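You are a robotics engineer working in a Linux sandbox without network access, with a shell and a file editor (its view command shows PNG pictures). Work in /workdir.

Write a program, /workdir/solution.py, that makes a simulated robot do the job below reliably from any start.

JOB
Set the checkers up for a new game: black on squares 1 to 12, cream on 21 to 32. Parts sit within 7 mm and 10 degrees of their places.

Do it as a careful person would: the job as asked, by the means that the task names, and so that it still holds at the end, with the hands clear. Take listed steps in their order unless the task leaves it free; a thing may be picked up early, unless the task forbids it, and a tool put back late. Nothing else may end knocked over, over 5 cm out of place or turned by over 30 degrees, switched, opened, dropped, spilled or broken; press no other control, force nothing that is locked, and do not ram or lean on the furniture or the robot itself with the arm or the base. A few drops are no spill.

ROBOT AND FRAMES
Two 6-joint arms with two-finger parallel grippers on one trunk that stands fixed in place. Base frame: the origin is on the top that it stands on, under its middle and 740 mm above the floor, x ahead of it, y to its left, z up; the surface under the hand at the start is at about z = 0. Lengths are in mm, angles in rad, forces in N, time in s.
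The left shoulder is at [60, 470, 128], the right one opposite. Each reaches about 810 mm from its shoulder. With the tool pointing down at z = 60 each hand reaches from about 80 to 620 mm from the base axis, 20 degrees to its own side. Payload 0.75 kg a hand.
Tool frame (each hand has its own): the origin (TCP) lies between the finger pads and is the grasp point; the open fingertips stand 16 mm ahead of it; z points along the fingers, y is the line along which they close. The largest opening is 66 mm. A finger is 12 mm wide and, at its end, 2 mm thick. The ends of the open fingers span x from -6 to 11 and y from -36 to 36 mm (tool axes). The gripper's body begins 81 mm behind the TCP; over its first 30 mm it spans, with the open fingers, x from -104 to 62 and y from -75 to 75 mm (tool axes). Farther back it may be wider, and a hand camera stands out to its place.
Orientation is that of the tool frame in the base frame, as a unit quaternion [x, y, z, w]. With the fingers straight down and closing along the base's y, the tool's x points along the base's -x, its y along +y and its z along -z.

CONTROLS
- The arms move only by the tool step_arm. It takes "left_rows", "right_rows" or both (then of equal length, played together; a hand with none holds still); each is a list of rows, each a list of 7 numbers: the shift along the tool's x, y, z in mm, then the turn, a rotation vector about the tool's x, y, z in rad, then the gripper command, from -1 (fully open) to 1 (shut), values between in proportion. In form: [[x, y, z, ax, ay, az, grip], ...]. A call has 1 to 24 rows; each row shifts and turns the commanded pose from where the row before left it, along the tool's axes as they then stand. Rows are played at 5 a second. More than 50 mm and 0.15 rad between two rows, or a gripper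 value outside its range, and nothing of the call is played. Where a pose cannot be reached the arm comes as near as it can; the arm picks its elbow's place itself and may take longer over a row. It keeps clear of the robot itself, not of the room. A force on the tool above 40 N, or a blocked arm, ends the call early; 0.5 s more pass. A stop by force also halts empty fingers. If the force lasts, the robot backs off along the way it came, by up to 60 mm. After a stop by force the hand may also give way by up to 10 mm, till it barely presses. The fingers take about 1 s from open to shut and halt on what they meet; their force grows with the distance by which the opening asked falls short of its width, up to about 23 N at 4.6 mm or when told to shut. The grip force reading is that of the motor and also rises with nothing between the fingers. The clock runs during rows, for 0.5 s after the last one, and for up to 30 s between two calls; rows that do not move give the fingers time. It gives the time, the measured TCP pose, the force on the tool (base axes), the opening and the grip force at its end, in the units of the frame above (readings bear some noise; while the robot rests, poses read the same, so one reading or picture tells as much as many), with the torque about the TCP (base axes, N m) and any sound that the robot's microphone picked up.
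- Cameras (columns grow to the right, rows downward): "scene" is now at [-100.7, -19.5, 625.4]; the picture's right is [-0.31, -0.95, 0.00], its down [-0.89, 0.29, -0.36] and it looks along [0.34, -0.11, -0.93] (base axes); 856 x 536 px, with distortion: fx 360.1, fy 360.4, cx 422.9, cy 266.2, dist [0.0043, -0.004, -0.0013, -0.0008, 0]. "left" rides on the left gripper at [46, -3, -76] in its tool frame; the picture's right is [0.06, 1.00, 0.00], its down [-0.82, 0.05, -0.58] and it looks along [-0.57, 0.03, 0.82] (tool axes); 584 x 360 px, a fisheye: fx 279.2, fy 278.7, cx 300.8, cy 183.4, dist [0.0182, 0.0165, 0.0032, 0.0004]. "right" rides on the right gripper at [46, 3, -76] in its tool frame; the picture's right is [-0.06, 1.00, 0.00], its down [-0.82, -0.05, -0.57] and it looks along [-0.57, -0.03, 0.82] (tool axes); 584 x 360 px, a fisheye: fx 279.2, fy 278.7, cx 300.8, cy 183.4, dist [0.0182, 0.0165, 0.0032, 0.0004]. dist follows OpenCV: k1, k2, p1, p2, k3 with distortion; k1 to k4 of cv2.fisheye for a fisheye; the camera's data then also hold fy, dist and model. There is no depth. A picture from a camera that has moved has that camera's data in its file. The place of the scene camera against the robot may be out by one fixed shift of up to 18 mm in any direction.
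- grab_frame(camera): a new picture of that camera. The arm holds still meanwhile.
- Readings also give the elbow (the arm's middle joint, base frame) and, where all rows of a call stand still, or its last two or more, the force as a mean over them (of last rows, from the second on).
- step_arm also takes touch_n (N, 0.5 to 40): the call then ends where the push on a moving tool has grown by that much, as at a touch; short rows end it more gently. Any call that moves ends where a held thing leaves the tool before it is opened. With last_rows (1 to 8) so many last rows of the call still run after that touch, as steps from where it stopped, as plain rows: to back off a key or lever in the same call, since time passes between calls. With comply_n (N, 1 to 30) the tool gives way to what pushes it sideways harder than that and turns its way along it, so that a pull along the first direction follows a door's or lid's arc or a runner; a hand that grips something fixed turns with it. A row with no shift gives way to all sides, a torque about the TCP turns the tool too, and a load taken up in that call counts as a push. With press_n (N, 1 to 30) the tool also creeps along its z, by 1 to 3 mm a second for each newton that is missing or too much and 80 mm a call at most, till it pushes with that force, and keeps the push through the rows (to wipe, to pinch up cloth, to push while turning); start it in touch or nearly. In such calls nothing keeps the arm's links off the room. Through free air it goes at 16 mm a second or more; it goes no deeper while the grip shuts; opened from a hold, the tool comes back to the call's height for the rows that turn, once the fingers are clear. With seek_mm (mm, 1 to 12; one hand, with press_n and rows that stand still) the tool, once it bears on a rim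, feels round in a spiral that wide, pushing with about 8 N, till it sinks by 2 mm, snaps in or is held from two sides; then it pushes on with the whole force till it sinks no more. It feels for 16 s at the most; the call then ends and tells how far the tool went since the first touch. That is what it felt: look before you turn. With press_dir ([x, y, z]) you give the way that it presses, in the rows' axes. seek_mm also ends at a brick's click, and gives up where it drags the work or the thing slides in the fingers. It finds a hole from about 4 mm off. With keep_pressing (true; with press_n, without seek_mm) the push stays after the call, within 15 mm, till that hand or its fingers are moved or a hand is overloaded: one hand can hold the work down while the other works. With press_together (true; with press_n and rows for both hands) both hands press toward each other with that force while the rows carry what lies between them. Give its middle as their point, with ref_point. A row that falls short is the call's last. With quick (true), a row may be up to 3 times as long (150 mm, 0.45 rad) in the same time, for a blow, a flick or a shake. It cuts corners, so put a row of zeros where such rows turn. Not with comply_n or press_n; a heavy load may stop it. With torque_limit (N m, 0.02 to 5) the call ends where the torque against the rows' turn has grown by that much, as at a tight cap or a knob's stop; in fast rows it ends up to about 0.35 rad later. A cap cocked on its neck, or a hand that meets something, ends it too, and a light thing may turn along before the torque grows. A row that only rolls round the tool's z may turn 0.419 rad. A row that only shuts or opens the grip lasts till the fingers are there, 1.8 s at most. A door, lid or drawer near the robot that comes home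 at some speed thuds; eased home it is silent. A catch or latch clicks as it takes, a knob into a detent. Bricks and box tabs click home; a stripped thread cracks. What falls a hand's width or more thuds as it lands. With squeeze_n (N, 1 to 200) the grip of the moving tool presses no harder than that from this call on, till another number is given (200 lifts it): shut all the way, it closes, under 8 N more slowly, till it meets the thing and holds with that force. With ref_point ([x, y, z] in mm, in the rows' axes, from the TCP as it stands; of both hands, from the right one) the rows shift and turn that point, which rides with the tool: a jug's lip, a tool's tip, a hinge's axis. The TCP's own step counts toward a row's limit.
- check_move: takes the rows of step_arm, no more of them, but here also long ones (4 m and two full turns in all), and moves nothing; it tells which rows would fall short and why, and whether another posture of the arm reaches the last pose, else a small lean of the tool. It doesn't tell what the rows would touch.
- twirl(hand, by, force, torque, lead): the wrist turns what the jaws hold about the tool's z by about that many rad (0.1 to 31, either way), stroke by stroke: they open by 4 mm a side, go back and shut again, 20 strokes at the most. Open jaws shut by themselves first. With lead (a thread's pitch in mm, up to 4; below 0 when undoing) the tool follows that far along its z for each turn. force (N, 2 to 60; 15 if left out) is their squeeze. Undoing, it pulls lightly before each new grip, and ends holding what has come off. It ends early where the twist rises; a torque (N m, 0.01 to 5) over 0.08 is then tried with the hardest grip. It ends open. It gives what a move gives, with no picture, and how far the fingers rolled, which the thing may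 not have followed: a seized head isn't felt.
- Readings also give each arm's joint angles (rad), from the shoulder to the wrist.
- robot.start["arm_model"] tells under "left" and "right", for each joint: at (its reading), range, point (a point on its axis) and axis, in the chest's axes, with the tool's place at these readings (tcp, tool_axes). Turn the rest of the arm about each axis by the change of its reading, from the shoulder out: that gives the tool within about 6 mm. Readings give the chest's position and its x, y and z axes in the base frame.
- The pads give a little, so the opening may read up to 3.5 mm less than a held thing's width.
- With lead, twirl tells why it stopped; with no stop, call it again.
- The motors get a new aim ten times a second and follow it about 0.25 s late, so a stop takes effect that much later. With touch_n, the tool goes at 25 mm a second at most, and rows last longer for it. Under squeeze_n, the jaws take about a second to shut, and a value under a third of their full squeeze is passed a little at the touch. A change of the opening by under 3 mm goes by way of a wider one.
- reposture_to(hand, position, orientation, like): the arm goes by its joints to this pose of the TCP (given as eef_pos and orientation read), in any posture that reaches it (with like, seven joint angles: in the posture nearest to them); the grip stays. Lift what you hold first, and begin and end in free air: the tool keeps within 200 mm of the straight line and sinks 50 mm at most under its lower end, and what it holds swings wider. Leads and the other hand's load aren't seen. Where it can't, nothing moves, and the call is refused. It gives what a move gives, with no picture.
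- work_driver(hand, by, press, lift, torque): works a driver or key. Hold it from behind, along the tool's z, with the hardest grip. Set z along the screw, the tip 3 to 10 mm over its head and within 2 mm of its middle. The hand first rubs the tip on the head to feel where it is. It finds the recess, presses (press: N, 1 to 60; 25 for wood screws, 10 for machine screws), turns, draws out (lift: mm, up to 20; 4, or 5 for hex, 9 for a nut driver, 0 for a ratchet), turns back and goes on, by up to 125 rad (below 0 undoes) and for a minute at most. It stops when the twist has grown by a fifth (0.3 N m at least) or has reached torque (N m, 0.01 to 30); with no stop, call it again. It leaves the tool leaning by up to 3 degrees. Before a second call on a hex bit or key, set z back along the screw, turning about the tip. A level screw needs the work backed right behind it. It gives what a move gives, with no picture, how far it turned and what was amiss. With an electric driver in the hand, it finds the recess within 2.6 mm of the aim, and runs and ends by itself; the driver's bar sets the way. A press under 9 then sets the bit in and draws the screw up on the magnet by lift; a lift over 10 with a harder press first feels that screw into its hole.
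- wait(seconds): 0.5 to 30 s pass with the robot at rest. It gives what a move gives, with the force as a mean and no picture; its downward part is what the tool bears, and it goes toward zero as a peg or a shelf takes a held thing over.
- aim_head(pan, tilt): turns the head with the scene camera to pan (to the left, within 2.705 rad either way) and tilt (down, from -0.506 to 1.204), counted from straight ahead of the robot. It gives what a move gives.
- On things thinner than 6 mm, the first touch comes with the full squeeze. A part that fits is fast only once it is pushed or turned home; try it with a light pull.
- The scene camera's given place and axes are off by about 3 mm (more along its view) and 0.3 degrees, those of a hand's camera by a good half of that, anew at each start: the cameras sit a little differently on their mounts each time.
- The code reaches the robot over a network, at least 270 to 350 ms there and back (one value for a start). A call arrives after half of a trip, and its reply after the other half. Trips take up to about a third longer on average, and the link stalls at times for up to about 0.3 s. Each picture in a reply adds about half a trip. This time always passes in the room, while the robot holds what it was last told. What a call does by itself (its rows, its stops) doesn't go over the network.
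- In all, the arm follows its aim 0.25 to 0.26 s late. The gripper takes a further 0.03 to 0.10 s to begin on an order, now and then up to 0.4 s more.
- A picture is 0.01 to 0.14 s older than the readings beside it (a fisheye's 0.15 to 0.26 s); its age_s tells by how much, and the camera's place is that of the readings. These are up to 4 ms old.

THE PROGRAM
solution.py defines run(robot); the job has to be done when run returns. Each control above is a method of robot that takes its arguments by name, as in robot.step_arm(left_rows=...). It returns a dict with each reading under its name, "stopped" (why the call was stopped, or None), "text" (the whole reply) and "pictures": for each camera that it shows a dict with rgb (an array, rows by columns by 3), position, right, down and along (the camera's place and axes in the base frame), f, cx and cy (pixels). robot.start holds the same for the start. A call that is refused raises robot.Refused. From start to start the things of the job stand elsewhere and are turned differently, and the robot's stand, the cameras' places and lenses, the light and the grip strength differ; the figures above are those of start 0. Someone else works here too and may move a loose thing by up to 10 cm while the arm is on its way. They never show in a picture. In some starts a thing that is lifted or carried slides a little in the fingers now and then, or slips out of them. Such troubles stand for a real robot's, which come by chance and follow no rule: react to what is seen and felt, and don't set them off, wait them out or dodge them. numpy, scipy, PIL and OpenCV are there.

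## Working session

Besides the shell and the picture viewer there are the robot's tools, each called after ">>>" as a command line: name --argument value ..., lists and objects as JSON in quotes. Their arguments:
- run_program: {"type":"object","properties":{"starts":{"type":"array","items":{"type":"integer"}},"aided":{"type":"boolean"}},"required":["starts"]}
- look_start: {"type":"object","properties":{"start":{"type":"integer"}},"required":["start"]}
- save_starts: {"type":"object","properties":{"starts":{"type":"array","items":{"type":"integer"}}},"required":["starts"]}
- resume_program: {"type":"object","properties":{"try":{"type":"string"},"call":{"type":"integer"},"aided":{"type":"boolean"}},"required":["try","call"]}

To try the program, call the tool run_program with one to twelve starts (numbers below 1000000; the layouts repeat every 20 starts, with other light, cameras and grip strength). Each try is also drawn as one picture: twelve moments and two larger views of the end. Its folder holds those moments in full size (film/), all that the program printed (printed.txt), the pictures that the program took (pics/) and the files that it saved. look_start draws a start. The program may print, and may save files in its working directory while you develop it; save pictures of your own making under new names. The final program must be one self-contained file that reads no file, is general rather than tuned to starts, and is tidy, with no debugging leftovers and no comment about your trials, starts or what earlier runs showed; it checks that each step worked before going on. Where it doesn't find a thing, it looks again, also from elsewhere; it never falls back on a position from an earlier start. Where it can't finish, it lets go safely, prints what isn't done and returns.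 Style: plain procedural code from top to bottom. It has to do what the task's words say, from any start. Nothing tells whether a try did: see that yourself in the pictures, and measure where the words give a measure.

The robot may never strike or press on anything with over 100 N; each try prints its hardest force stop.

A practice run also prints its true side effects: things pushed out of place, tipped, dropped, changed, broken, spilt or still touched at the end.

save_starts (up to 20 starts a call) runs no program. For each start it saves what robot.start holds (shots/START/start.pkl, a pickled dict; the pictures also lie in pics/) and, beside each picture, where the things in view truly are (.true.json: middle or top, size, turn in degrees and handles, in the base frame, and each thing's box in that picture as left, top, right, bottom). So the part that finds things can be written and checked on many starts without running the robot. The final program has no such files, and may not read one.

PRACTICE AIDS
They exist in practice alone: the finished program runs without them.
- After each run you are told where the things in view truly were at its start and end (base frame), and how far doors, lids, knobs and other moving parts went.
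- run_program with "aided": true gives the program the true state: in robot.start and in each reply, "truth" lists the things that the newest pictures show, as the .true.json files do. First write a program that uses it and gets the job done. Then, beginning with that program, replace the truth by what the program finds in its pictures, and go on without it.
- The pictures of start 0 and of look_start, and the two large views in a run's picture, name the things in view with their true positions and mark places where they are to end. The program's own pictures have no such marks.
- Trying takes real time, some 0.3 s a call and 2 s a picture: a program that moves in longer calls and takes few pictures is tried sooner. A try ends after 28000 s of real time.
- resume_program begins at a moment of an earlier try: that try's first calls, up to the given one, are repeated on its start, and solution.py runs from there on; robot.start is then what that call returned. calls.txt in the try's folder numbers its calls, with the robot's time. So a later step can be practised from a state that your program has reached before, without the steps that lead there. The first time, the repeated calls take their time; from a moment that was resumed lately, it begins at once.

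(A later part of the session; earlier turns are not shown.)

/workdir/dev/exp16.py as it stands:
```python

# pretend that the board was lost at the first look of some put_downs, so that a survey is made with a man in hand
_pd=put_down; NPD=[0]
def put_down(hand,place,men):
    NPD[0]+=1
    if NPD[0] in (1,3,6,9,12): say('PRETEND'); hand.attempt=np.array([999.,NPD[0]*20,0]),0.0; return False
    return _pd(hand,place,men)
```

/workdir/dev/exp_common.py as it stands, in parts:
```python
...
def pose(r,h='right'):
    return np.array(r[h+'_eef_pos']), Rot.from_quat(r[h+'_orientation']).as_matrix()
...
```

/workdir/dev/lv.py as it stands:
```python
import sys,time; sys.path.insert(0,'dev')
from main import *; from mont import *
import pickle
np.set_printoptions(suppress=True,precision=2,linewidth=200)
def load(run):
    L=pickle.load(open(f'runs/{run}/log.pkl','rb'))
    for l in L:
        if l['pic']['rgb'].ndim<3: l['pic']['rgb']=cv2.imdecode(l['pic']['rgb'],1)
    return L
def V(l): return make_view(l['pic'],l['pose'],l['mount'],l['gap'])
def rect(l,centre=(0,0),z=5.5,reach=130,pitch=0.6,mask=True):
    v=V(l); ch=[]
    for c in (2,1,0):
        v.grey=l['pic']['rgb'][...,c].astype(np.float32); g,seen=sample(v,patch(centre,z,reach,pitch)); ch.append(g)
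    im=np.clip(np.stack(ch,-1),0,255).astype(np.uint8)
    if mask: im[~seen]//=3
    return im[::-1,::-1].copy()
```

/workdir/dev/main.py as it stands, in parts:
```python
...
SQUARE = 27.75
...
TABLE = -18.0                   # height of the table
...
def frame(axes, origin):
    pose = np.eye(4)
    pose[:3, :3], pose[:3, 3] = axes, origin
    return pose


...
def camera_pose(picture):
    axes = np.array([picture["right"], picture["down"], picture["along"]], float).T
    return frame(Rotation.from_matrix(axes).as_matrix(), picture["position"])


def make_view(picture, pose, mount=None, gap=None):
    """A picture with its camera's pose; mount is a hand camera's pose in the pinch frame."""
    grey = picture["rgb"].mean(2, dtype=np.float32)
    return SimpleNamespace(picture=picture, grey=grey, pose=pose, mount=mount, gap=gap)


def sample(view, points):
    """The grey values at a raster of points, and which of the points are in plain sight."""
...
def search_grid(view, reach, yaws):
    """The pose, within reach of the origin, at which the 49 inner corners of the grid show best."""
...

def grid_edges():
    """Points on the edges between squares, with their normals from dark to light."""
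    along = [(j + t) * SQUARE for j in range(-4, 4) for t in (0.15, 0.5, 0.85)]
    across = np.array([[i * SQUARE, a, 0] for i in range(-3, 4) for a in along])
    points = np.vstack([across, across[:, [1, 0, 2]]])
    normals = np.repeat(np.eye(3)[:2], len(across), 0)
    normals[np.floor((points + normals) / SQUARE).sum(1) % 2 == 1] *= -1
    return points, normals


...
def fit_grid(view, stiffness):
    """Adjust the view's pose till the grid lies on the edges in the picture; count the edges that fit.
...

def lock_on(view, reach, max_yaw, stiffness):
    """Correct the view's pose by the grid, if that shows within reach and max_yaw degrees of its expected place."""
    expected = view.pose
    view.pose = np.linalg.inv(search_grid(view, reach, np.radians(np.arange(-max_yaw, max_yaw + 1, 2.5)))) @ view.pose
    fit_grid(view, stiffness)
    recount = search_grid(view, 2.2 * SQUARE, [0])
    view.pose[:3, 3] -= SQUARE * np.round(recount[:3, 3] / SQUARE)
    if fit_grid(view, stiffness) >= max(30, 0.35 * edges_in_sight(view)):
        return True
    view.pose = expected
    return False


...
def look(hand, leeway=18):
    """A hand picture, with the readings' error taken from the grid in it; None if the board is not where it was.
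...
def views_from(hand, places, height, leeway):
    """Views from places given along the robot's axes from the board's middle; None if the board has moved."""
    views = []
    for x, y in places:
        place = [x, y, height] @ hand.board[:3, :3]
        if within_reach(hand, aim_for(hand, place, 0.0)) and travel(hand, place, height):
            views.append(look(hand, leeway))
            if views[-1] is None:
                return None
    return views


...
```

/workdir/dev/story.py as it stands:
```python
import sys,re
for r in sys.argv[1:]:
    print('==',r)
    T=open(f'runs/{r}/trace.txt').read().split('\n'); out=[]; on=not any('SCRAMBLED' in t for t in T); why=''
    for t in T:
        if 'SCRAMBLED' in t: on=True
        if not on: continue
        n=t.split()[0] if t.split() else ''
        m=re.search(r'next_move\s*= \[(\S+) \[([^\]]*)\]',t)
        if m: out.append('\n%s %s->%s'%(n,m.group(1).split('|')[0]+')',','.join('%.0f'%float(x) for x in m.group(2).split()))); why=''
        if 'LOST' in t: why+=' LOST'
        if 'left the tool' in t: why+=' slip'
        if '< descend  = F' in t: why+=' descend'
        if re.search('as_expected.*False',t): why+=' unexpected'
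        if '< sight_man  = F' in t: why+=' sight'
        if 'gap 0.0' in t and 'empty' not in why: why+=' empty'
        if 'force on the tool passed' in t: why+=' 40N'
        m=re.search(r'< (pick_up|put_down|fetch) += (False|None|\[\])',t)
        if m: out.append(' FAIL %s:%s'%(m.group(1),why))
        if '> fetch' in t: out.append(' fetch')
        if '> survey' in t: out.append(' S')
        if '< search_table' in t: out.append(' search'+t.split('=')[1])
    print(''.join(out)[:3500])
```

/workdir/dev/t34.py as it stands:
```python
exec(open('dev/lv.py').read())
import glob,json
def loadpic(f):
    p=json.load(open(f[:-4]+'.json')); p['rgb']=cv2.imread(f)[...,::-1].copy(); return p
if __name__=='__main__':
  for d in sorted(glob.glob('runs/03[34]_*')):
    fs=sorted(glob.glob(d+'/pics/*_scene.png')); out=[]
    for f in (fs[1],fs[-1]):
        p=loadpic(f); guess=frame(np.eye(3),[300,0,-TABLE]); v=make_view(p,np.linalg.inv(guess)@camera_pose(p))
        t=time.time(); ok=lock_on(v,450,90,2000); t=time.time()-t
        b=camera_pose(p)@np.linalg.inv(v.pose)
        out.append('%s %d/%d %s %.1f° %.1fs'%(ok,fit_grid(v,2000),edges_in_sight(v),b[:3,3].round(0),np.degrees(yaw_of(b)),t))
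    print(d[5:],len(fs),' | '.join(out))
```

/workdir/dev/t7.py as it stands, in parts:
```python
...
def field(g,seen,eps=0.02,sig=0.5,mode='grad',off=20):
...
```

```bash
cd /workdir; cat > dev/t36.py <<'E'
import pickle,numpy as np,sys
np.set_printoptions(suppress=True,precision=2,linewidth=200)
R=pickle.load(open('/tmp/recount.pkl','rb'))
SH=[(i,j) for i in range(-2,3) for j in range(-2,3) if (i+j)%2==0]; Z=SH.index((0,0))
I,J=np.meshgrid(range(12),range(12),indexing='ij')
g,s=R[0]['cells']; par=int(g.astype(float).mean(2)[2:10,2:10][((I+J)%2==1)[2:10,2:10]].mean()>g.astype(float).mean(2)[2:10,2:10][((I+J)%2==0)[2:10,2:10]].mean()); print('light parity',par)
def cell_scores(r,lo=0.65,hi=1.35,minseen=0.999):
    g,s=r['cells']; g=g.astype(float); ok=(s.mean(2)>minseen)&((I+J)%2==par)
    inner=ok&(abs(I-5.5)<4)&(abs(J-5.5)<4)
    if inner.sum()==0: return np.zeros(len(SH))
    level=np.median(np.median(g,2)[inner])
    a,b=np.percentile(g,[10,90],axis=2)
    v=ok*np.where((a>lo*level)&(b<hi*level),1,-1)
    return np.array([v[2+i:10+i,2+j:10+j].sum() for i,j in SH],float)
def report(name,S):
    S=np.array(S); d=S-S[:,[Z]]; d[:,Z]=-99
    diag=[k for k,(i,j) in enumerate(SH) if abs(i)==1]
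    m=d.max(1); md=d[:,diag].max(1)
    print(name,'best wrong minus true: pct',np.percentile(m,[50,90,99,99.9,100]),'>0:',(m>0).sum(),'>0.4:',(m>0.39).sum(),'>1:',(m>1).sum(),'| diag pct',np.percentile(md,[50,90,99,99.9,100]),'diag missed(>-0.4):',(md>-0.4).sum(),'(>-1.5)',(md>-1.5).sum())
    return m
mc=report('corner',[r['c'] for r in R])
for k in np.argsort(-mc)[:25]: r=R[k]; print('  ',r['run'],r['k'],r['ok'],r['n'],r['pos'].round(),round(r['gap']),'%.2f'%mc[k],SH[int(np.argmax(r['c']))])
for lo,hi in ((0.65,1.35),(0.55,1.35),(0.65,1.5),(0.55,1.5),(0.5,1.7),(0.6,9)):
    ml=report('cells %s %s'%(lo,hi),[cell_scores(r,lo,hi) for r in R])
E
python dev/t36.py
```

```text
light parity 0
corner best wrong minus true: pct [-1.48 -0.4   0.17  1.3   5.81] >0: 208 >0.4: 53 >1: 12 | diag pct [-1.85 -0.63  0.11  0.97  1.8 ] diag missed(>-0.4): 444 (>-1.5) 2572
   022_start44 31 True 167 [-113.   71.  110.] 38 5.81 (0, -2)
   022_start44 29 True 149 [-87.  52. 116.] 20 3.92 (0, -2)
   022_start44 30 True 123 [-112.   72.  100.] 20 3.60 (0, -2)
   030_start5 79 True 182 [  14. -180.  127.] 38 2.00 (-2, 0)
   034_start136 54 True 100 [ 103. -186.  126.] 42 1.72 (-2, 0)
   029_start5 14 True 191 [   7. -187.  127.] 38 1.48 (-1, -1)
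   029_start52 29 True 70 [ 114. -187.  125.] 38 1.36 (-2, 0)
   029_start52 30 True 63 [ 115. -187.   97.] 38 1.35 (-2, 0)
   029_start0 59 True 67 [ 120. -183.  126.] 38 1.24 (-2, 0)
   029_start5 15 True 172 [   8. -186.   96.] 38 1.20 (-2, -2)
   034_start125 59 True 192 [   5. -187.  129.] 39 1.16 (-1, -1)
   029_start0 60 True 61 [ 118. -183.   99.] 38 1.10 (-2, 0)
   039_start56 42 False 142 [ -6.  58. 174.] 21 0.83 (1, -1)
   039_start56 30 False 140 [ -7.  59. 172.] 21 0.82 (1, -1)
   021_start5 14 False 191 [   5. -187.  126.] 38 0.79 (2, 0)
   039_start56 158 False 147 [-18.  69. 174.] 21 0.78 (1, -1)
   039_start56 166 False 146 [-18.  73. 174.] 21 0.76 (1, -1)
   039_start56 70 False 141 [ -9.  63. 173.] 21 0.75 (1, -1)
   039_start56 78 False 139 [ -7.  61. 174.] 21 0.74 (1, -1)
   039_start56 22 False 138 [ -6.  58. 171.] 21 0.74 (1, -1)
   039_start56 82 False 141 [-10.  63. 173.] 21 0.73 (1, -1)
   039_start56 90 False 142 [-11.  64. 173.] 21 0.73 (1, -1)
   039_start56 114 False 140 [-13.  65. 173.] 21 0.73 (1, -1)
   039_start56 54 False 141 [ -8.  61. 173.] 21 0.73 (1, -1)
   039_start56 98 False 140 [-11.  65. 174.] 21 0.72 (1, -1)
cells 0.65 1.35 best wrong minus true: pct [-2.    0.    1.    4.53  8.  ] >0: 259 >0.4: 259 >1: 34 | diag pct [-2.  0.  1.  1.  4.] diag missed(>-0.4): 800 (>-1.5) 2123
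cells 0.55 1.35 best wrong minus true: pct [-2.    0.    1.    3.53  8.  ] >0: 230 >0.4: 230 >1: 28 | diag pct [-2.  0.  1.  1.  4.] diag missed(>-0.4): 771 (>-1.5) 2113
cells 0.65 1.5 best wrong minus true: pct [-1.    1.    1.    3.53  6.  ] >0: 858 >0.4: 858 >1: 33 | diag pct [-2.  0.  1.  1.  4.] diag missed(>-0.4): 779 (>-1.5) 2104
cells 0.55 1.5 best wrong minus true: pct [-1.  1.  1.  3.  6.] >0: 836 >0.4: 836 >1: 27 | diag pct [-2.  -0.9  0.   1.   4. ] diag missed(>-0.4): 747 (>-1.5) 2100
cells 0.5 1.7 best wrong minus true: pct [0. 1. 1. 4. 6.] >0: 2123 >0.4: 2123 >1: 66 | diag pct [-2.  0.  0.  1.  5.] diag missed(>-0.4): 755 (>-1.5) 2126
cells 0.6 9 best wrong minus true: pct [0. 1. 2. 3. 6.] >0: 2286 >0.4: 2286 >1: 81 | diag pct [-2.  0.  0.  1.  3.] diag missed(>-0.4): 767 (>-1.5) 2130
```

```bash
cd /workdir; cat > dev/t37.py <<'E'
exec(open('dev/lv.py').read())
R=pickle.load(open('/tmp/recount.pkl','rb'))
SH=[(i,j) for i in range(-2,3) for j in range(-2,3) if (i+j)%2==0]
P,N=grid_edges(); S=np.array([[i*SQUARE,j*SQUARE,0] for i,j in SH])
pts=(P[None]+S[:,None]).reshape(-1,3); NN=np.tile(N,(len(SH),1))
run=None; out=[]
for r in R:
    if r['run']!=run: run=r['run']; L=load(run)
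    l=L[r['k']]; v=V(l)
    if not l['ok']: fit_grid(v,10)
    g,s=sample(v,np.array([pts+d*NN for d in (2,-2,1.3,-1.3)]))
    sc=[]
    for a,b in ((0,1),(2,3)):
        ok=s[a]&s[b]
        for k,c in ((1.1,2),(1.2,3),(1.4,3)):
            sc.append((ok*np.where(g[a]>k*g[b]+c,1,-1)).reshape(len(SH),-1).sum(1))
    out.append(sc)
pickle.dump(np.array(out),open('/tmp/edge.pkl','wb'))
E
python dev/t37.py; cat > dev/t38.py <<'E'
import pickle,numpy as np
np.set_printoptions(suppress=True,precision=2,linewidth=200)
R=pickle.load(open('/tmp/recount.pkl','rb')); E=pickle.load(open('/tmp/edge.pkl','rb'))
SH=[(i,j) for i in range(-2,3) for j in range(-2,3) if (i+j)%2==0]; Z=SH.index((0,0))
on=np.array([abs(r['pos'][1])<135 for r in R])
for k in range(6):
    S=E[:,k].astype(float); d=S-S[:,[Z]]; d[:,Z]=-99; m=d.max(1); md=d[:,[q for q,(i,j) in enumerate(SH) if abs(i)==1]].max(1)
    print(k,'all',np.percentile(m,[50,90,99,99.9,100]),'>0',(m>0).sum(),'>3',(m>3).sum(),'| on board',np.percentile(m[on],[50,90,99,99.9,100]),'diag',np.percentile(md[on],[50,90,99,99.9,100]))
S=E[:,1].astype(float); d=S-S[:,[Z]]; d[:,Z]=-99; m=d.max(1)
for k in np.argsort(-m)[:16]: r=R[k]; print('  ',r['run'],r['k'],r['ok'],r['n'],r['pos'].round(),round(r['gap']),m[k],SH[int(np.argmax(d[k]))])
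print([m[k] for k,r in enumerate(R) if r['run']=='039_start56' and not r['ok']][:10])
E
python dev/t38.py
```

```text
0 all [-17.    -8.     1.    12.06  59.  ] >0 77 >3 41 | on board [-17.  -9.  -1.   9.  59.] diag [-17.  -9.  -3.   2.  39.]
1 all [-18.    -8.     0.    15.25  61.  ] >0 71 >3 37 | on board [-18.    -9.    -2.     8.87  61.  ] diag [-19.   -10.    -3.64   0.94  39.  ]
2 all [-18.    -8.     1.    27.53  61.  ] >0 81 >3 44 | on board [-19.  -9.  -2.   7.  61.] diag [-19. -10.  -4.   0.  41.]
3 all [-17.    -8.     1.    12.53  63.  ] >0 78 >3 46 | on board [-17.  -9.  -1.   9.  63.] diag [-18.    -9.    -3.     2.94  37.  ]
4 all [-18.  -9.   0.  26.  63.] >0 74 >3 45 | on board [-19.   -10.    -2.     8.94  63.  ] diag [-19. -11.  -4.   1.  37.]
5 all [-19. -10.   2.  33.  63.] >0 94 >3 63 | on board [-20. -11.  -1.   9.  63.] diag [-20. -12.  -4.   0.  37.]
   022_start44 31 True 167 [-113.   71.  110.] 38 61.0 (0, -2)
   022_start44 30 True 123 [-112.   72.  100.] 20 38.0 (-2, -2)
   022_start44 29 True 149 [-87.  52. 116.] 20 33.0 (0, -2)
   034_start125 59 True 192 [   5. -187.  129.] 39 28.0 (-1, -1)
   029_start5 15 True 172 [   8. -186.   96.] 38 24.0 (-2, 2)
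   030_start5 79 True 182 [  14. -180.  127.] 38 24.0 (-2, 0)
   029_start5 14 True 191 [   7. -187.  127.] 38 23.0 (-1, -1)
   029_start0 60 True 61 [ 118. -183.   99.] 38 19.0 (-2, 0)
   039_start7 15 True 116 [ 47.  55. 179.] 20 11.0 (2, 0)
   027_start64 30 True 105 [-119.  -53.  176.] 0 11.0 (-2, 0)
   021_start5 14 False 191 [   5. -187.  126.] 38 11.0 (2, 0)
   027_start64 33 True 69 [ 73.  18. 119.] 0 9.0 (2, 0)
   029_start52 29 True 70 [ 114. -187.  125.] 38 9.0 (-2, 0)
   027_start67 53 True 78 [ 65.  21. 135.] 20 9.0 (2, 0)
   039_start7 66 True 115 [ 50.  52. 178.] 20 9.0 (2, 0)
   029_start0 59 True 67 [ 120. -183.  126.] 38 9.0 (-2, 0)
[np.float64(-10.0), np.float64(-12.0), np.float64(-10.0), np.float64(-12.0), np.float64(-10.0), np.float64(-10.0), np.float64(-9.0), np.float64(-8.0), np.float64(-12.0), np.float64(-10.0)]
```

```bash
cd /workdir; python - <<'E'
s=open('dev/t37.py').read()
s=s.replace("P,N=grid_edges();","""along=[(j+t)*SQUARE for j in range(-4,4) for t in (0.15,0.5,0.85)]
across=np.array([[i*SQUARE,a,0] for i in range(-4,5) for a in along]); P=np.vstack([across,across[:,[1,0,2]]]); N=np.repeat(np.eye(3)[:2],len(across),0)
N[np.floor((P+N)/SQUARE).sum(1)%2==1]*=-1
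""").replace("\n S=","\nS=")
open('dev/t37.py','w').write(s)
E
python dev/t37.py; sed -i 's/np.argsort(-m)\[:16\]/np.argsort(-m)[:24]/' dev/t38.py; python dev/t38.py
```

```text
0 all [-31.   -15.    -3.     3.12  91.  ] >0 11 >3 8 | on board [-32.   -16.    -9.    -1.13  91.  ] diag [-38. -21. -14.  -8.  33.]
1 all [-29.   -14.    -2.     9.53  91.  ] >0 12 >3 10 | on board [-30.   -15.    -9.    -0.06  91.  ] diag [-36. -20. -13.  -7.  33.]
2 all [-27.   -13.    -1.    16.59  91.  ] >0 17 >3 12 | on board [-28. -14.  -8.   0.  91.] diag [-34. -19. -12.  -6.  33.]
3 all [-32.   -15.    -2.69   5.53  91.  ] >0 10 >3 9 | on board [-32.   -16.   -10.    -1.06  91.  ] diag [-38. -22. -15.  -9.  33.]
4 all [-30.   -15.    -2.    14.53  91.  ] >0 15 >3 12 | on board [-30.   -16.    -9.    -1.06  91.  ] diag [-36. -21. -14.  -8.  33.]
5 all [-27.   -13.    -1.    22.66  91.  ] >0 23 >3 16 | on board [-28.   -14.    -8.    -1.06  91.  ] diag [-34. -20. -13.  -7.  33.]
   022_start44 31 True 167 [-113.   71.  110.] 38 91.0 (0, -2)
   022_start44 30 True 123 [-112.   72.  100.] 20 60.0 (0, -2)
   022_start44 29 True 149 [-87.  52. 116.] 20 52.0 (0, -2)
   029_start5 14 True 191 [   7. -187.  127.] 38 13.0 (-2, 0)
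   029_start0 60 True 61 [ 118. -183.   99.] 38 13.0 (-2, 0)
   029_start5 15 True 172 [   8. -186.   96.] 38 11.0 (-2, 0)
   034_start136 54 True 100 [ 103. -186.  126.] 42 11.0 (-2, 0)
   034_start125 59 True 192 [   5. -187.  129.] 39 10.0 (-2, 0)
   030_start5 79 True 182 [  14. -180.  127.] 38 9.0 (-2, 0)
   029_start0 59 True 67 [ 120. -183.  126.] 38 7.0 (-2, 0)
   027_start60 63 True 62 [ 117. -180.   97.] 38 1.0 (0, 2)
   034_start125 60 True 184 [   6. -187.  102.] 39 1.0 (2, 0)
   030_start67 178 True 63 [   7. -167.  116.] 38 0.0 (2, 0)
   021_start5 36 True 93 [ -0. 172. 119.] 38 0.0 (2, 0)
   030_start67 46 True 60 [  8. 175. 105.] 38 0.0 (2, 0)
   021_start0 39 True 102 [-45. 168. 121.] 38 0.0 (-2, 0)
   030_start3 39 True 96 [-70. 170. 118.] 20 0.0 (-2, 0)
   036_start5 55 True 99 [-72. 171. 125.] 21 0.0 (-2, 0)
   030_start5 81 True 122 [  16. -181.   84.] 38 0.0 (2, 0)
   030_start3 44 True 99 [-21. 171. 117.] 20 0.0 (2, 0)
   036_start3 39 True 65 [-46. 173. 109.] 38 0.0 (-2, 0)
   030_start67 176 True 62 [  26. -166.  120.] 20 0.0 (2, 0)
   030_start67 162 True 94 [-67. 211.  81.] 38 0.0 (2, 0)
   030_start67 39 True 91 [-76. 173. 120.] 20 0.0 (-2, 0)
[np.float64(-22.0), np.float64(-18.0), np.float64(-16.0), np.float64(-18.0), np.float64(-16.0), np.float64(-20.0), np.float64(-16.0), np.float64(-16.0), np.float64(-16.0), np.float64(-15.0)]
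```

```bash
cd /workdir; python - <<'E'
s=open('dev/main.py').read()
def rep(a,b,n=1):
    global s
    assert s.count(a)==n,(a,s.count(a))
    s=s.replace(a,b)
rep('''def grid_edges():
    """Points on the edges between squares, with their normals from dark to light."""
    along = [(j + t) * SQUARE for j in range(-4, 4) for t in (0.15, 0.5, 0.85)]
    across = np.array([[i * SQUARE, a, 0] for i in range(-3, 4) for a in along])
''','''def grid_edges(lines=range(-3, 4)):
    """Points on the squares' edges, with their normals from dark to light; lines -4 and 4 border the field."""
    along = [(j + t) * SQUARE for j in range(-4, 4) for t in (0.15, 0.5, 0.85)]
    across = np.array([[i * SQUARE, a, 0] for i in lines for a in along])
''')
rep('''def lock_on(view, reach''','''def recount(view):
    """The shift by whole squares at which most of the grid's edges show; none where that is doubtful."""
    points, normals = grid_edges(range(-4, 5))

    def support(shift):
        (light, dark), seen = sample(view, np.array([points + 1.5 * normals, points - 1.5 * normals]) + shift)
        return np.where(light > 1.1 * dark + 2, 1, -1)[seen.all(0)].sum() - 4 * shift.any()

    return max((SQUARE * np.array([i, j, 0]) for i in range(-2, 3) for j in range(-2, 3) if (i + j) % 2 == 0), key=support)


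def lock_on(view, reach''')
rep('''    return max((SQUARE * np.array([i, j, 0]) for i in range(-2, 3) for j in range(-2, 3) if (i + j) % 2 == 0), key=support)
''','''    shifts = [SQUARE * np.array([i, j, 0]) for i in range(-2, 3) for j in range(-2, 3) if (i + j) % 2 == 0]
    return max(shifts, key=support)
''')
rep('''    recount = search_grid(view, 2.2 * SQUARE, [0])
    view.pose[:3, 3] -= SQUARE * np.round(recount[:3, 3] / SQUARE)
''','''    view.pose[:3, 3] -= recount(view)
''')
rep('''            views.append(look(hand, leeway))
            if views[-1] is None:
                return None
    return views
''','''            views.append(look(hand, leeway))
            if views.count(None) > 1:
                return None
    return [view for view in views if view]
''')
open('dev/main.py','w').write(s)
E
awk 'length>120' dev/main.py
cat > dev/t39.py <<'E'
exec(open('dev/t34.py').read().split("if __name__")[0])
fs=sorted(glob.glob('runs/03[1479]_*/pics/006_scene.png'))+sorted(glob.glob('shots/*/pics/*scene.png'))[:20]
worst=[]; bad=0
P,N=grid_edges(range(-4,5))
for f in fs:
    p=loadpic(f); v=make_view(p,np.linalg.inv(frame(np.eye(3),[300,0,-TABLE]))@camera_pose(p))
    ok=lock_on(v,450,90,2000); b=camera_pose(p)@np.linalg.inv(v.pose)
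    sc={}
    for i in range(-2,3):
        for j in range(-2,3):
            if (i+j)%2==0:
                (l,d),s=sample(v,np.array([P+1.5*N,P-1.5*N])+SQUARE*np.array([i,j,0])); sc[i,j]=np.where(l>1.1*d+2,1,-1)[s.all(0)].sum()
    t=sc.pop((0,0)); print(f.split('/')[1],ok,b[:2,3].round(),t,t-max(sc.values()),end=' | ')
E
python dev/t39.py
```

```text
034_start120 True [ 246. -164.] 344 138 | 034_start123 True [ 246. -168.] 362 146 | 034_start125 True [ 254. -163.] 344 130 | 034_start127 True [ 247. -215.] 358 132 | 034_start128 True [ 242. -159.] 352 138 | 034_start130 True [ 249. -177.] 346 130 | 034_start131 True [ 246. -172.] 344 138 | 034_start134 True [ 260. -164.] 342 132 | 034_start136 True [ 368. -165.] 342 128 | 034_start138 True [ 252. -170.] 350 134 | 034_start139 True [ 252. -160.] 342 142 | 034_start142 True [ 299. -159.] 352 136 | 037_start200 True [ 262. -175.] 342 134 | 037_start201 True [ 255. -166.] 360 136 | 037_start202 True [ 311. -182.] 344 140 | 037_start203 True [ 248. -177.] 356 136 | 037_start204 True [ 265. -162.] 354 134 | 037_start205 True [ 254. -174.] 358 134 | 037_start206 True [ 244. -164.] 356 140 | 037_start207 True [ 245. -218.] 354 136 | 037_start208 True [ 258. -176.] 358 122 | 037_start209 True [ 263. -166.] 344 144 | 039_start0 True [ 267. -158.] 346 148 | 039_start43 True [ 259. -162.] 354 138 | 039_start56 True [ 353. -163.] 350 132 | 039_start7 True [ 261. -224.] 352 136 | 0 True [ 267. -158.] 344 146 | 1 True [ 257. -171.] 354 136 | 10 True [ 250. -180.] 350 142 | 11 True [ 249. -169.] 356 148 | 12 True [ 260. -212.] 350 120 | 13 True [ 260. -174.] 364 138 | 14 True [ 245. -160.] 358 128 | 15 True [ 246. -173.] 366 142 | 16 True [ 357. -177.] 344 130 | 17 True [ 251. -172.] 350 146 | 18 True [ 247. -175.] 348 130 | 19 True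 [ 262. -166.] 350 132 | 2 True [ 309. -156.] 346 126 | 3 True [ 264. -158.] 354 142 | 4 True [ 261. -163.] 348 140 | 5 True [ 256. -173.] 356 126 | 6 True [ 253. -160.] 364 150 | 7 True [ 261. -224.] 350 134 | 8 True [ 263. -176.] 352 150 | 9 True [ 256. -175.] 366 148 | 
```

```bash
cd /workdir; cp dev/main.py dev/main_v5.py; cat dev/main.py dev/debug.py dev/exp16.py > solution.py; python -c "import ast;ast.parse(open('solution.py').read())"
```

```text
(no output)
```

>>> run_program --starts '[56,22,12]'

```text
start 56: the program ran to its end; ended at 962 s after 653 calls; force stops 0; side effects: none; picture: runs/040_start56/film.png
truly, at the start (base frame, mm): checker middle [451.0, -262.0, 21.0], turned 4.0 degrees; checker middle [451.0, -206.0, 21.0], turned -68.0 degrees; checker middle [451.0, -151.0, 21.0], turned -33.0 degrees; checker middle [451.0, -96.0, 21.0], turned -170.0 degrees; checker middle [423.0, -179.0, 21.0], turned -28.0 degrees; checker middle [423.0, -123.0, 21.0], turned 18.0 degrees; checker middle [424.0, -68.0, 21.0], turned 91.0 degrees; checker middle [256.0, -234.0, 21.0], turned 104.0 degrees; checker middle [257.0, -179.0, 21.0], turned -132.0 degrees; checker middle [258.0, -123.0, 21.0], turned -86.0 degrees; checker middle [258.0, -68.0, 21.0], turned -5.0 degrees; checker middle [284.0, -262.0, 21.0], turned -61.0 degrees; checker middle [284.0, -151.0, 21.0], turned -107.0 degrees; checker middle [312.0, -179.0, 21.0], turned -17.0 degrees; checker middle [314.0, -68.0, 21.0], turned -79.0 degrees; checker middle [370.0, -234.0, 21.0], turned -128.0 degrees
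truly, at the end (base frame, mm): checker middle [451.0, -254.0, 21.0], turned 5.0 degrees; checker middle [451.0, -198.0, 21.0], turned -67.0 degrees; checker middle [451.0, -143.0, 21.0], turned -32.0 degrees; checker middle [450.0, -87.0, 21.0], turned -170.0 degrees; checker middle [423.0, -171.0, 21.0], turned -27.0 degrees; checker middle [423.0, -115.0, 21.0], turned 18.0 degrees; checker middle [423.0, -60.0, 21.0], turned 92.0 degrees; checker middle [257.0, -227.0, 21.0], turned 104.0 degrees; checker middle [257.0, -172.0, 21.0], turned -131.0 degrees; checker middle [257.0, -116.0, 21.0], turned -85.0 degrees; checker middle [257.0, -61.0, 21.0], turned -5.0 degrees; checker middle [284.0, -255.0, 21.0], turned -61.0 degrees; checker middle [283.0, -144.0, 21.0], turned -106.0 degrees; checker middle [312.0, -171.0, 21.0], turned -16.0 degrees; checker middle [313.0, -61.0, 21.0], turned -79.0 degrees; checker middle [395.0, -257.0, 21.0], turned -36.0 degrees
The checkers are set up.
calls 653 surveys 12 picks 9 fails 0 cpu 213

start 22: the program ran to its end; ended at 994 s after 724 calls; force stops 0; side effects: none; picture: runs/040_start22/film.png
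truly, at the start (base frame, mm): checker middle [401.0, -262.0, 21.0], turned 4.0 degrees; checker middle [401.0, -206.0, 21.0], turned -68.0 degrees; checker middle [401.0, -151.0, 21.0], turned -33.0 degrees; checker middle [401.0, -96.0, 21.0], turned -170.0 degrees; checker middle [373.0, -179.0, 21.0], turned -28.0 degrees; checker middle [373.0, -123.0, 21.0], turned 18.0 degrees; checker middle [374.0, -68.0, 21.0], turned 91.0 degrees; checker middle [206.0, -234.0, 21.0], turned 104.0 degrees; checker middle [207.0, -179.0, 21.0], turned -132.0 degrees; checker middle [208.0, -123.0, 21.0], turned -86.0 degrees; checker middle [208.0, -68.0, 21.0], turned -5.0 degrees; checker middle [234.0, -262.0, 21.0], turned -61.0 degrees; checker middle [234.0, -151.0, 21.0], turned -107.0 degrees; checker middle [262.0, -179.0, 21.0], turned -17.0 degrees; checker middle [264.0, -68.0, 21.0], turned -79.0 degrees; checker middle [320.0, -234.0, 21.0], turned -128.0 degrees
truly, at the end (base frame, mm): checker middle [406.0, -249.0, 21.0], turned 5.0 degrees; checker middle [406.0, -194.0, 21.0], turned -67.0 degrees; checker middle [406.0, -138.0, 21.0], turned -32.0 degrees; checker middle [405.0, -83.0, 21.0], turned -170.0 degrees; checker middle [378.0, -166.0, 21.0], turned -27.0 degrees; checker middle [378.0, -111.0, 21.0], turned 18.0 degrees; checker middle [378.0, -55.0, 21.0], turned 92.0 degrees; checker middle [211.0, -223.0, 21.0], turned 104.0 degrees; checker middle [212.0, -167.0, 21.0], turned -131.0 degrees; checker middle [212.0, -112.0, 21.0], turned -85.0 degrees; checker middle [212.0, -56.0, 21.0], turned -5.0 degrees; checker middle [239.0, -250.0, 21.0], turned -61.0 degrees; checker middle [238.0, -139.0, 21.0], turned -106.0 degrees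; checker middle [267.0, -167.0, 21.0], turned -16.0 degrees; checker middle [268.0, -56.0, 21.0], turned -79.0 degrees; checker middle [351.0, -250.0, 21.0], turned -38.0 degrees
The checkers are set up.
calls 724 surveys 14 picks 11 fails 2 cpu 241

start 12: the program ran to its end; ended at 982 s after 700 calls; force stops 0; side effects: none; picture: runs/040_start12/film.png
truly, at the start (base frame, mm): checker middle [351.0, -312.0, 21.0], turned 4.0 degrees; checker middle [351.0, -256.0, 21.0], turned -68.0 degrees; checker middle [352.0, -201.0, 21.0], turned -33.0 degrees; checker middle [351.0, -145.0, 21.0], turned -170.0 degrees; checker middle [323.0, -228.0, 21.0], turned -28.0 degrees; checker middle [323.0, -173.0, 21.0], turned 18.0 degrees; checker middle [324.0, -118.0, 21.0], turned 91.0 degrees; checker middle [156.0, -284.0, 21.0], turned 104.0 degrees; checker middle [157.0, -228.0, 21.0], turned -132.0 degrees; checker middle [158.0, -173.0, 21.0], turned -86.0 degrees; checker middle [158.0, -118.0, 21.0], turned -5.0 degrees; checker middle [184.0, -312.0, 21.0], turned -61.0 degrees; checker middle [184.0, -201.0, 21.0], turned -107.0 degrees; checker middle [212.0, -228.0, 21.0], turned -17.0 degrees; checker middle [214.0, -118.0, 21.0], turned -79.0 degrees; checker middle [270.0, -284.0, 21.0], turned -128.0 degrees
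truly, at the end (base frame, mm): checker middle [337.0, -322.0, 21.0], turned 4.0 degrees; checker middle [337.0, -266.0, 21.0], turned -68.0 degrees; checker middle [338.0, -211.0, 21.0], turned -33.0 degrees; checker middle [337.0, -156.0, 21.0], turned -170.0 degrees; checker middle [309.0, -239.0, 21.0], turned -28.0 degrees; checker middle [309.0, -183.0, 21.0], turned 18.0 degrees; checker middle [310.0, -128.0, 21.0], turned 91.0 degrees; checker middle [142.0, -294.0, 21.0], turned 104.0 degrees; checker middle [144.0, -238.0, 21.0], turned -132.0 degrees; checker middle [144.0, -183.0, 21.0], turned -86.0 degrees; checker middle [144.0, -128.0, 21.0], turned -5.0 degrees; checker middle [170.0, -321.0, 21.0], turned -61.0 degrees; checker middle [170.0, -211.0, 21.0], turned -107.0 degrees; checker middle [198.0, -238.0, 21.0], turned -17.0 degrees; checker middle [200.0, -128.0, 21.0], turned -79.0 degrees; checker middle [280.0, -324.0, 21.0], turned -37.0 degrees
The checkers are set up.
calls 700 surveys 13 picks 10 fails 0 cpu 228
```

```bash
cd /workdir; python dev/sum.py 040 | cut -c1-220; python dev/story.py 040_start22 | tr '\n' ';' | cut -c1-1500; echo; grep -c "> inspect" runs/040*/trace.txt; grep -h "> inspect" runs/040*/trace.txt | awk '{print $4}' | head -30 | tr '\n' ' '
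```

```text
== runs/040_start12 The checkers are set up. | calls 700 surveys 13 picks 10 fails 0 cpu 228
   kicks 2.7:11 3.0:2 1.9:1 1.3:3 2.6:5 2.9:2 2.2:2 2.1:9 2.7:1 -14.7:1 | err 5.2 1.5 0.2 2.5 0.9 0.4 1.7 1.6 1.2 1.0
== runs/040_start22 The checkers are set up. | calls 724 surveys 14 picks 11 fails 2 cpu 241
   272   !! stopped: stopped in row 3 (right hand): the held thing left the tool; the commanded pose is now the measured one
   290 < put_down  = False
   626   < sight_man  = False
   626 < pick_up  = False
   kicks 2.0:5 1.5:4 2.9:3 2.3:3 1.5:1 2.0:2 2.5:6 0.9:3 1.8:5 -13.4:2 | err 1.5 2.1 0.5 0.8 1.4 0.8 2.1 0.5 1.6
== runs/040_start56 The checkers are set up. | calls 653 surveys 12 picks 9 fails 0 cpu 213
   kicks 2.6:7 2.0:8 0.3:1 0.9:2 2.5:7 2.2:4 2.7:2 1.4:2 -16.1:1 | err 1.0 2.0 2.4 1.0 0.4 2.2 0.7 1.0 1.3
== 040_start22; S;35 c(-14.0,17.0,0)->-42,43,0;35 c(-14.0,17.0,0)->-42,43,0 S;78 c(-14.2,16.7,0)->-42,43,0;93 b(12.9,41.1,0)->42,15,0 S;123 b(12.9,41.1,0)->42,15,0;123 b(12.9,41.1,0)->42,15,0 S;164 b(12.7,41.2,0)->42,15,0;184 b(15.9,-66.5,0)->42,-96,0 S;214 b(16.0,-66.8,0)->42,-96,0;214 b(16.0,-66.8,0)->42,-96,0;245 b(15.3,99.8,0)->42,71,0 S;287 b(15.7,99.9,0)->69,-68,0 FAIL put_down: S;321 b(34.1,55.6,0)->42,71,0;321 b(34.1,55.6,0)->42,71,0;352 c(-11.4,72.4,0)->-69,71,0 S;396 c(-11.8,72.3,0)->-69,71,0;412 c(42.9,-38.5,0)->-69,-40,0 S;442 c(42.8,-38.5,0)->-69,-40,0;442 c(42.8,-38.5,0)->-69,-40,0;472 b(12.8,-13.8,0)->42,-40,0 S;513 b(12.7,-13.8,0)->42,-40,0;528 b(-40.9,-66.8,0)->70,-68,0 S;558 b(-41.0,-66.8,0)->70,-68,0;558 b(-41.0,-66.8,0)->70,-68,0;588 c(139.6,-163.4,-18)->-42,-68,0 S;618 c(137.9,-166.7,-18)->-42,-68,0;618 c(137.9,-166.7,-18)->-42,-68,0 FAIL pick_up: sight S;658 c(198.7,-155.6,-18)->-42,-68,0;658 c(198.7,-155.6,-18)->-42,-68,0 S;

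runs/040_start12/trace.txt:1
runs/040_start22/trace.txt:0
runs/040_start56/trace.txt:0
b(69.3,99.4,0|0.49,0.19) 
```

```bash
cd /workdir; cat dev/main.py dev/debug.py > solution.py
```

```text
(no output)
```

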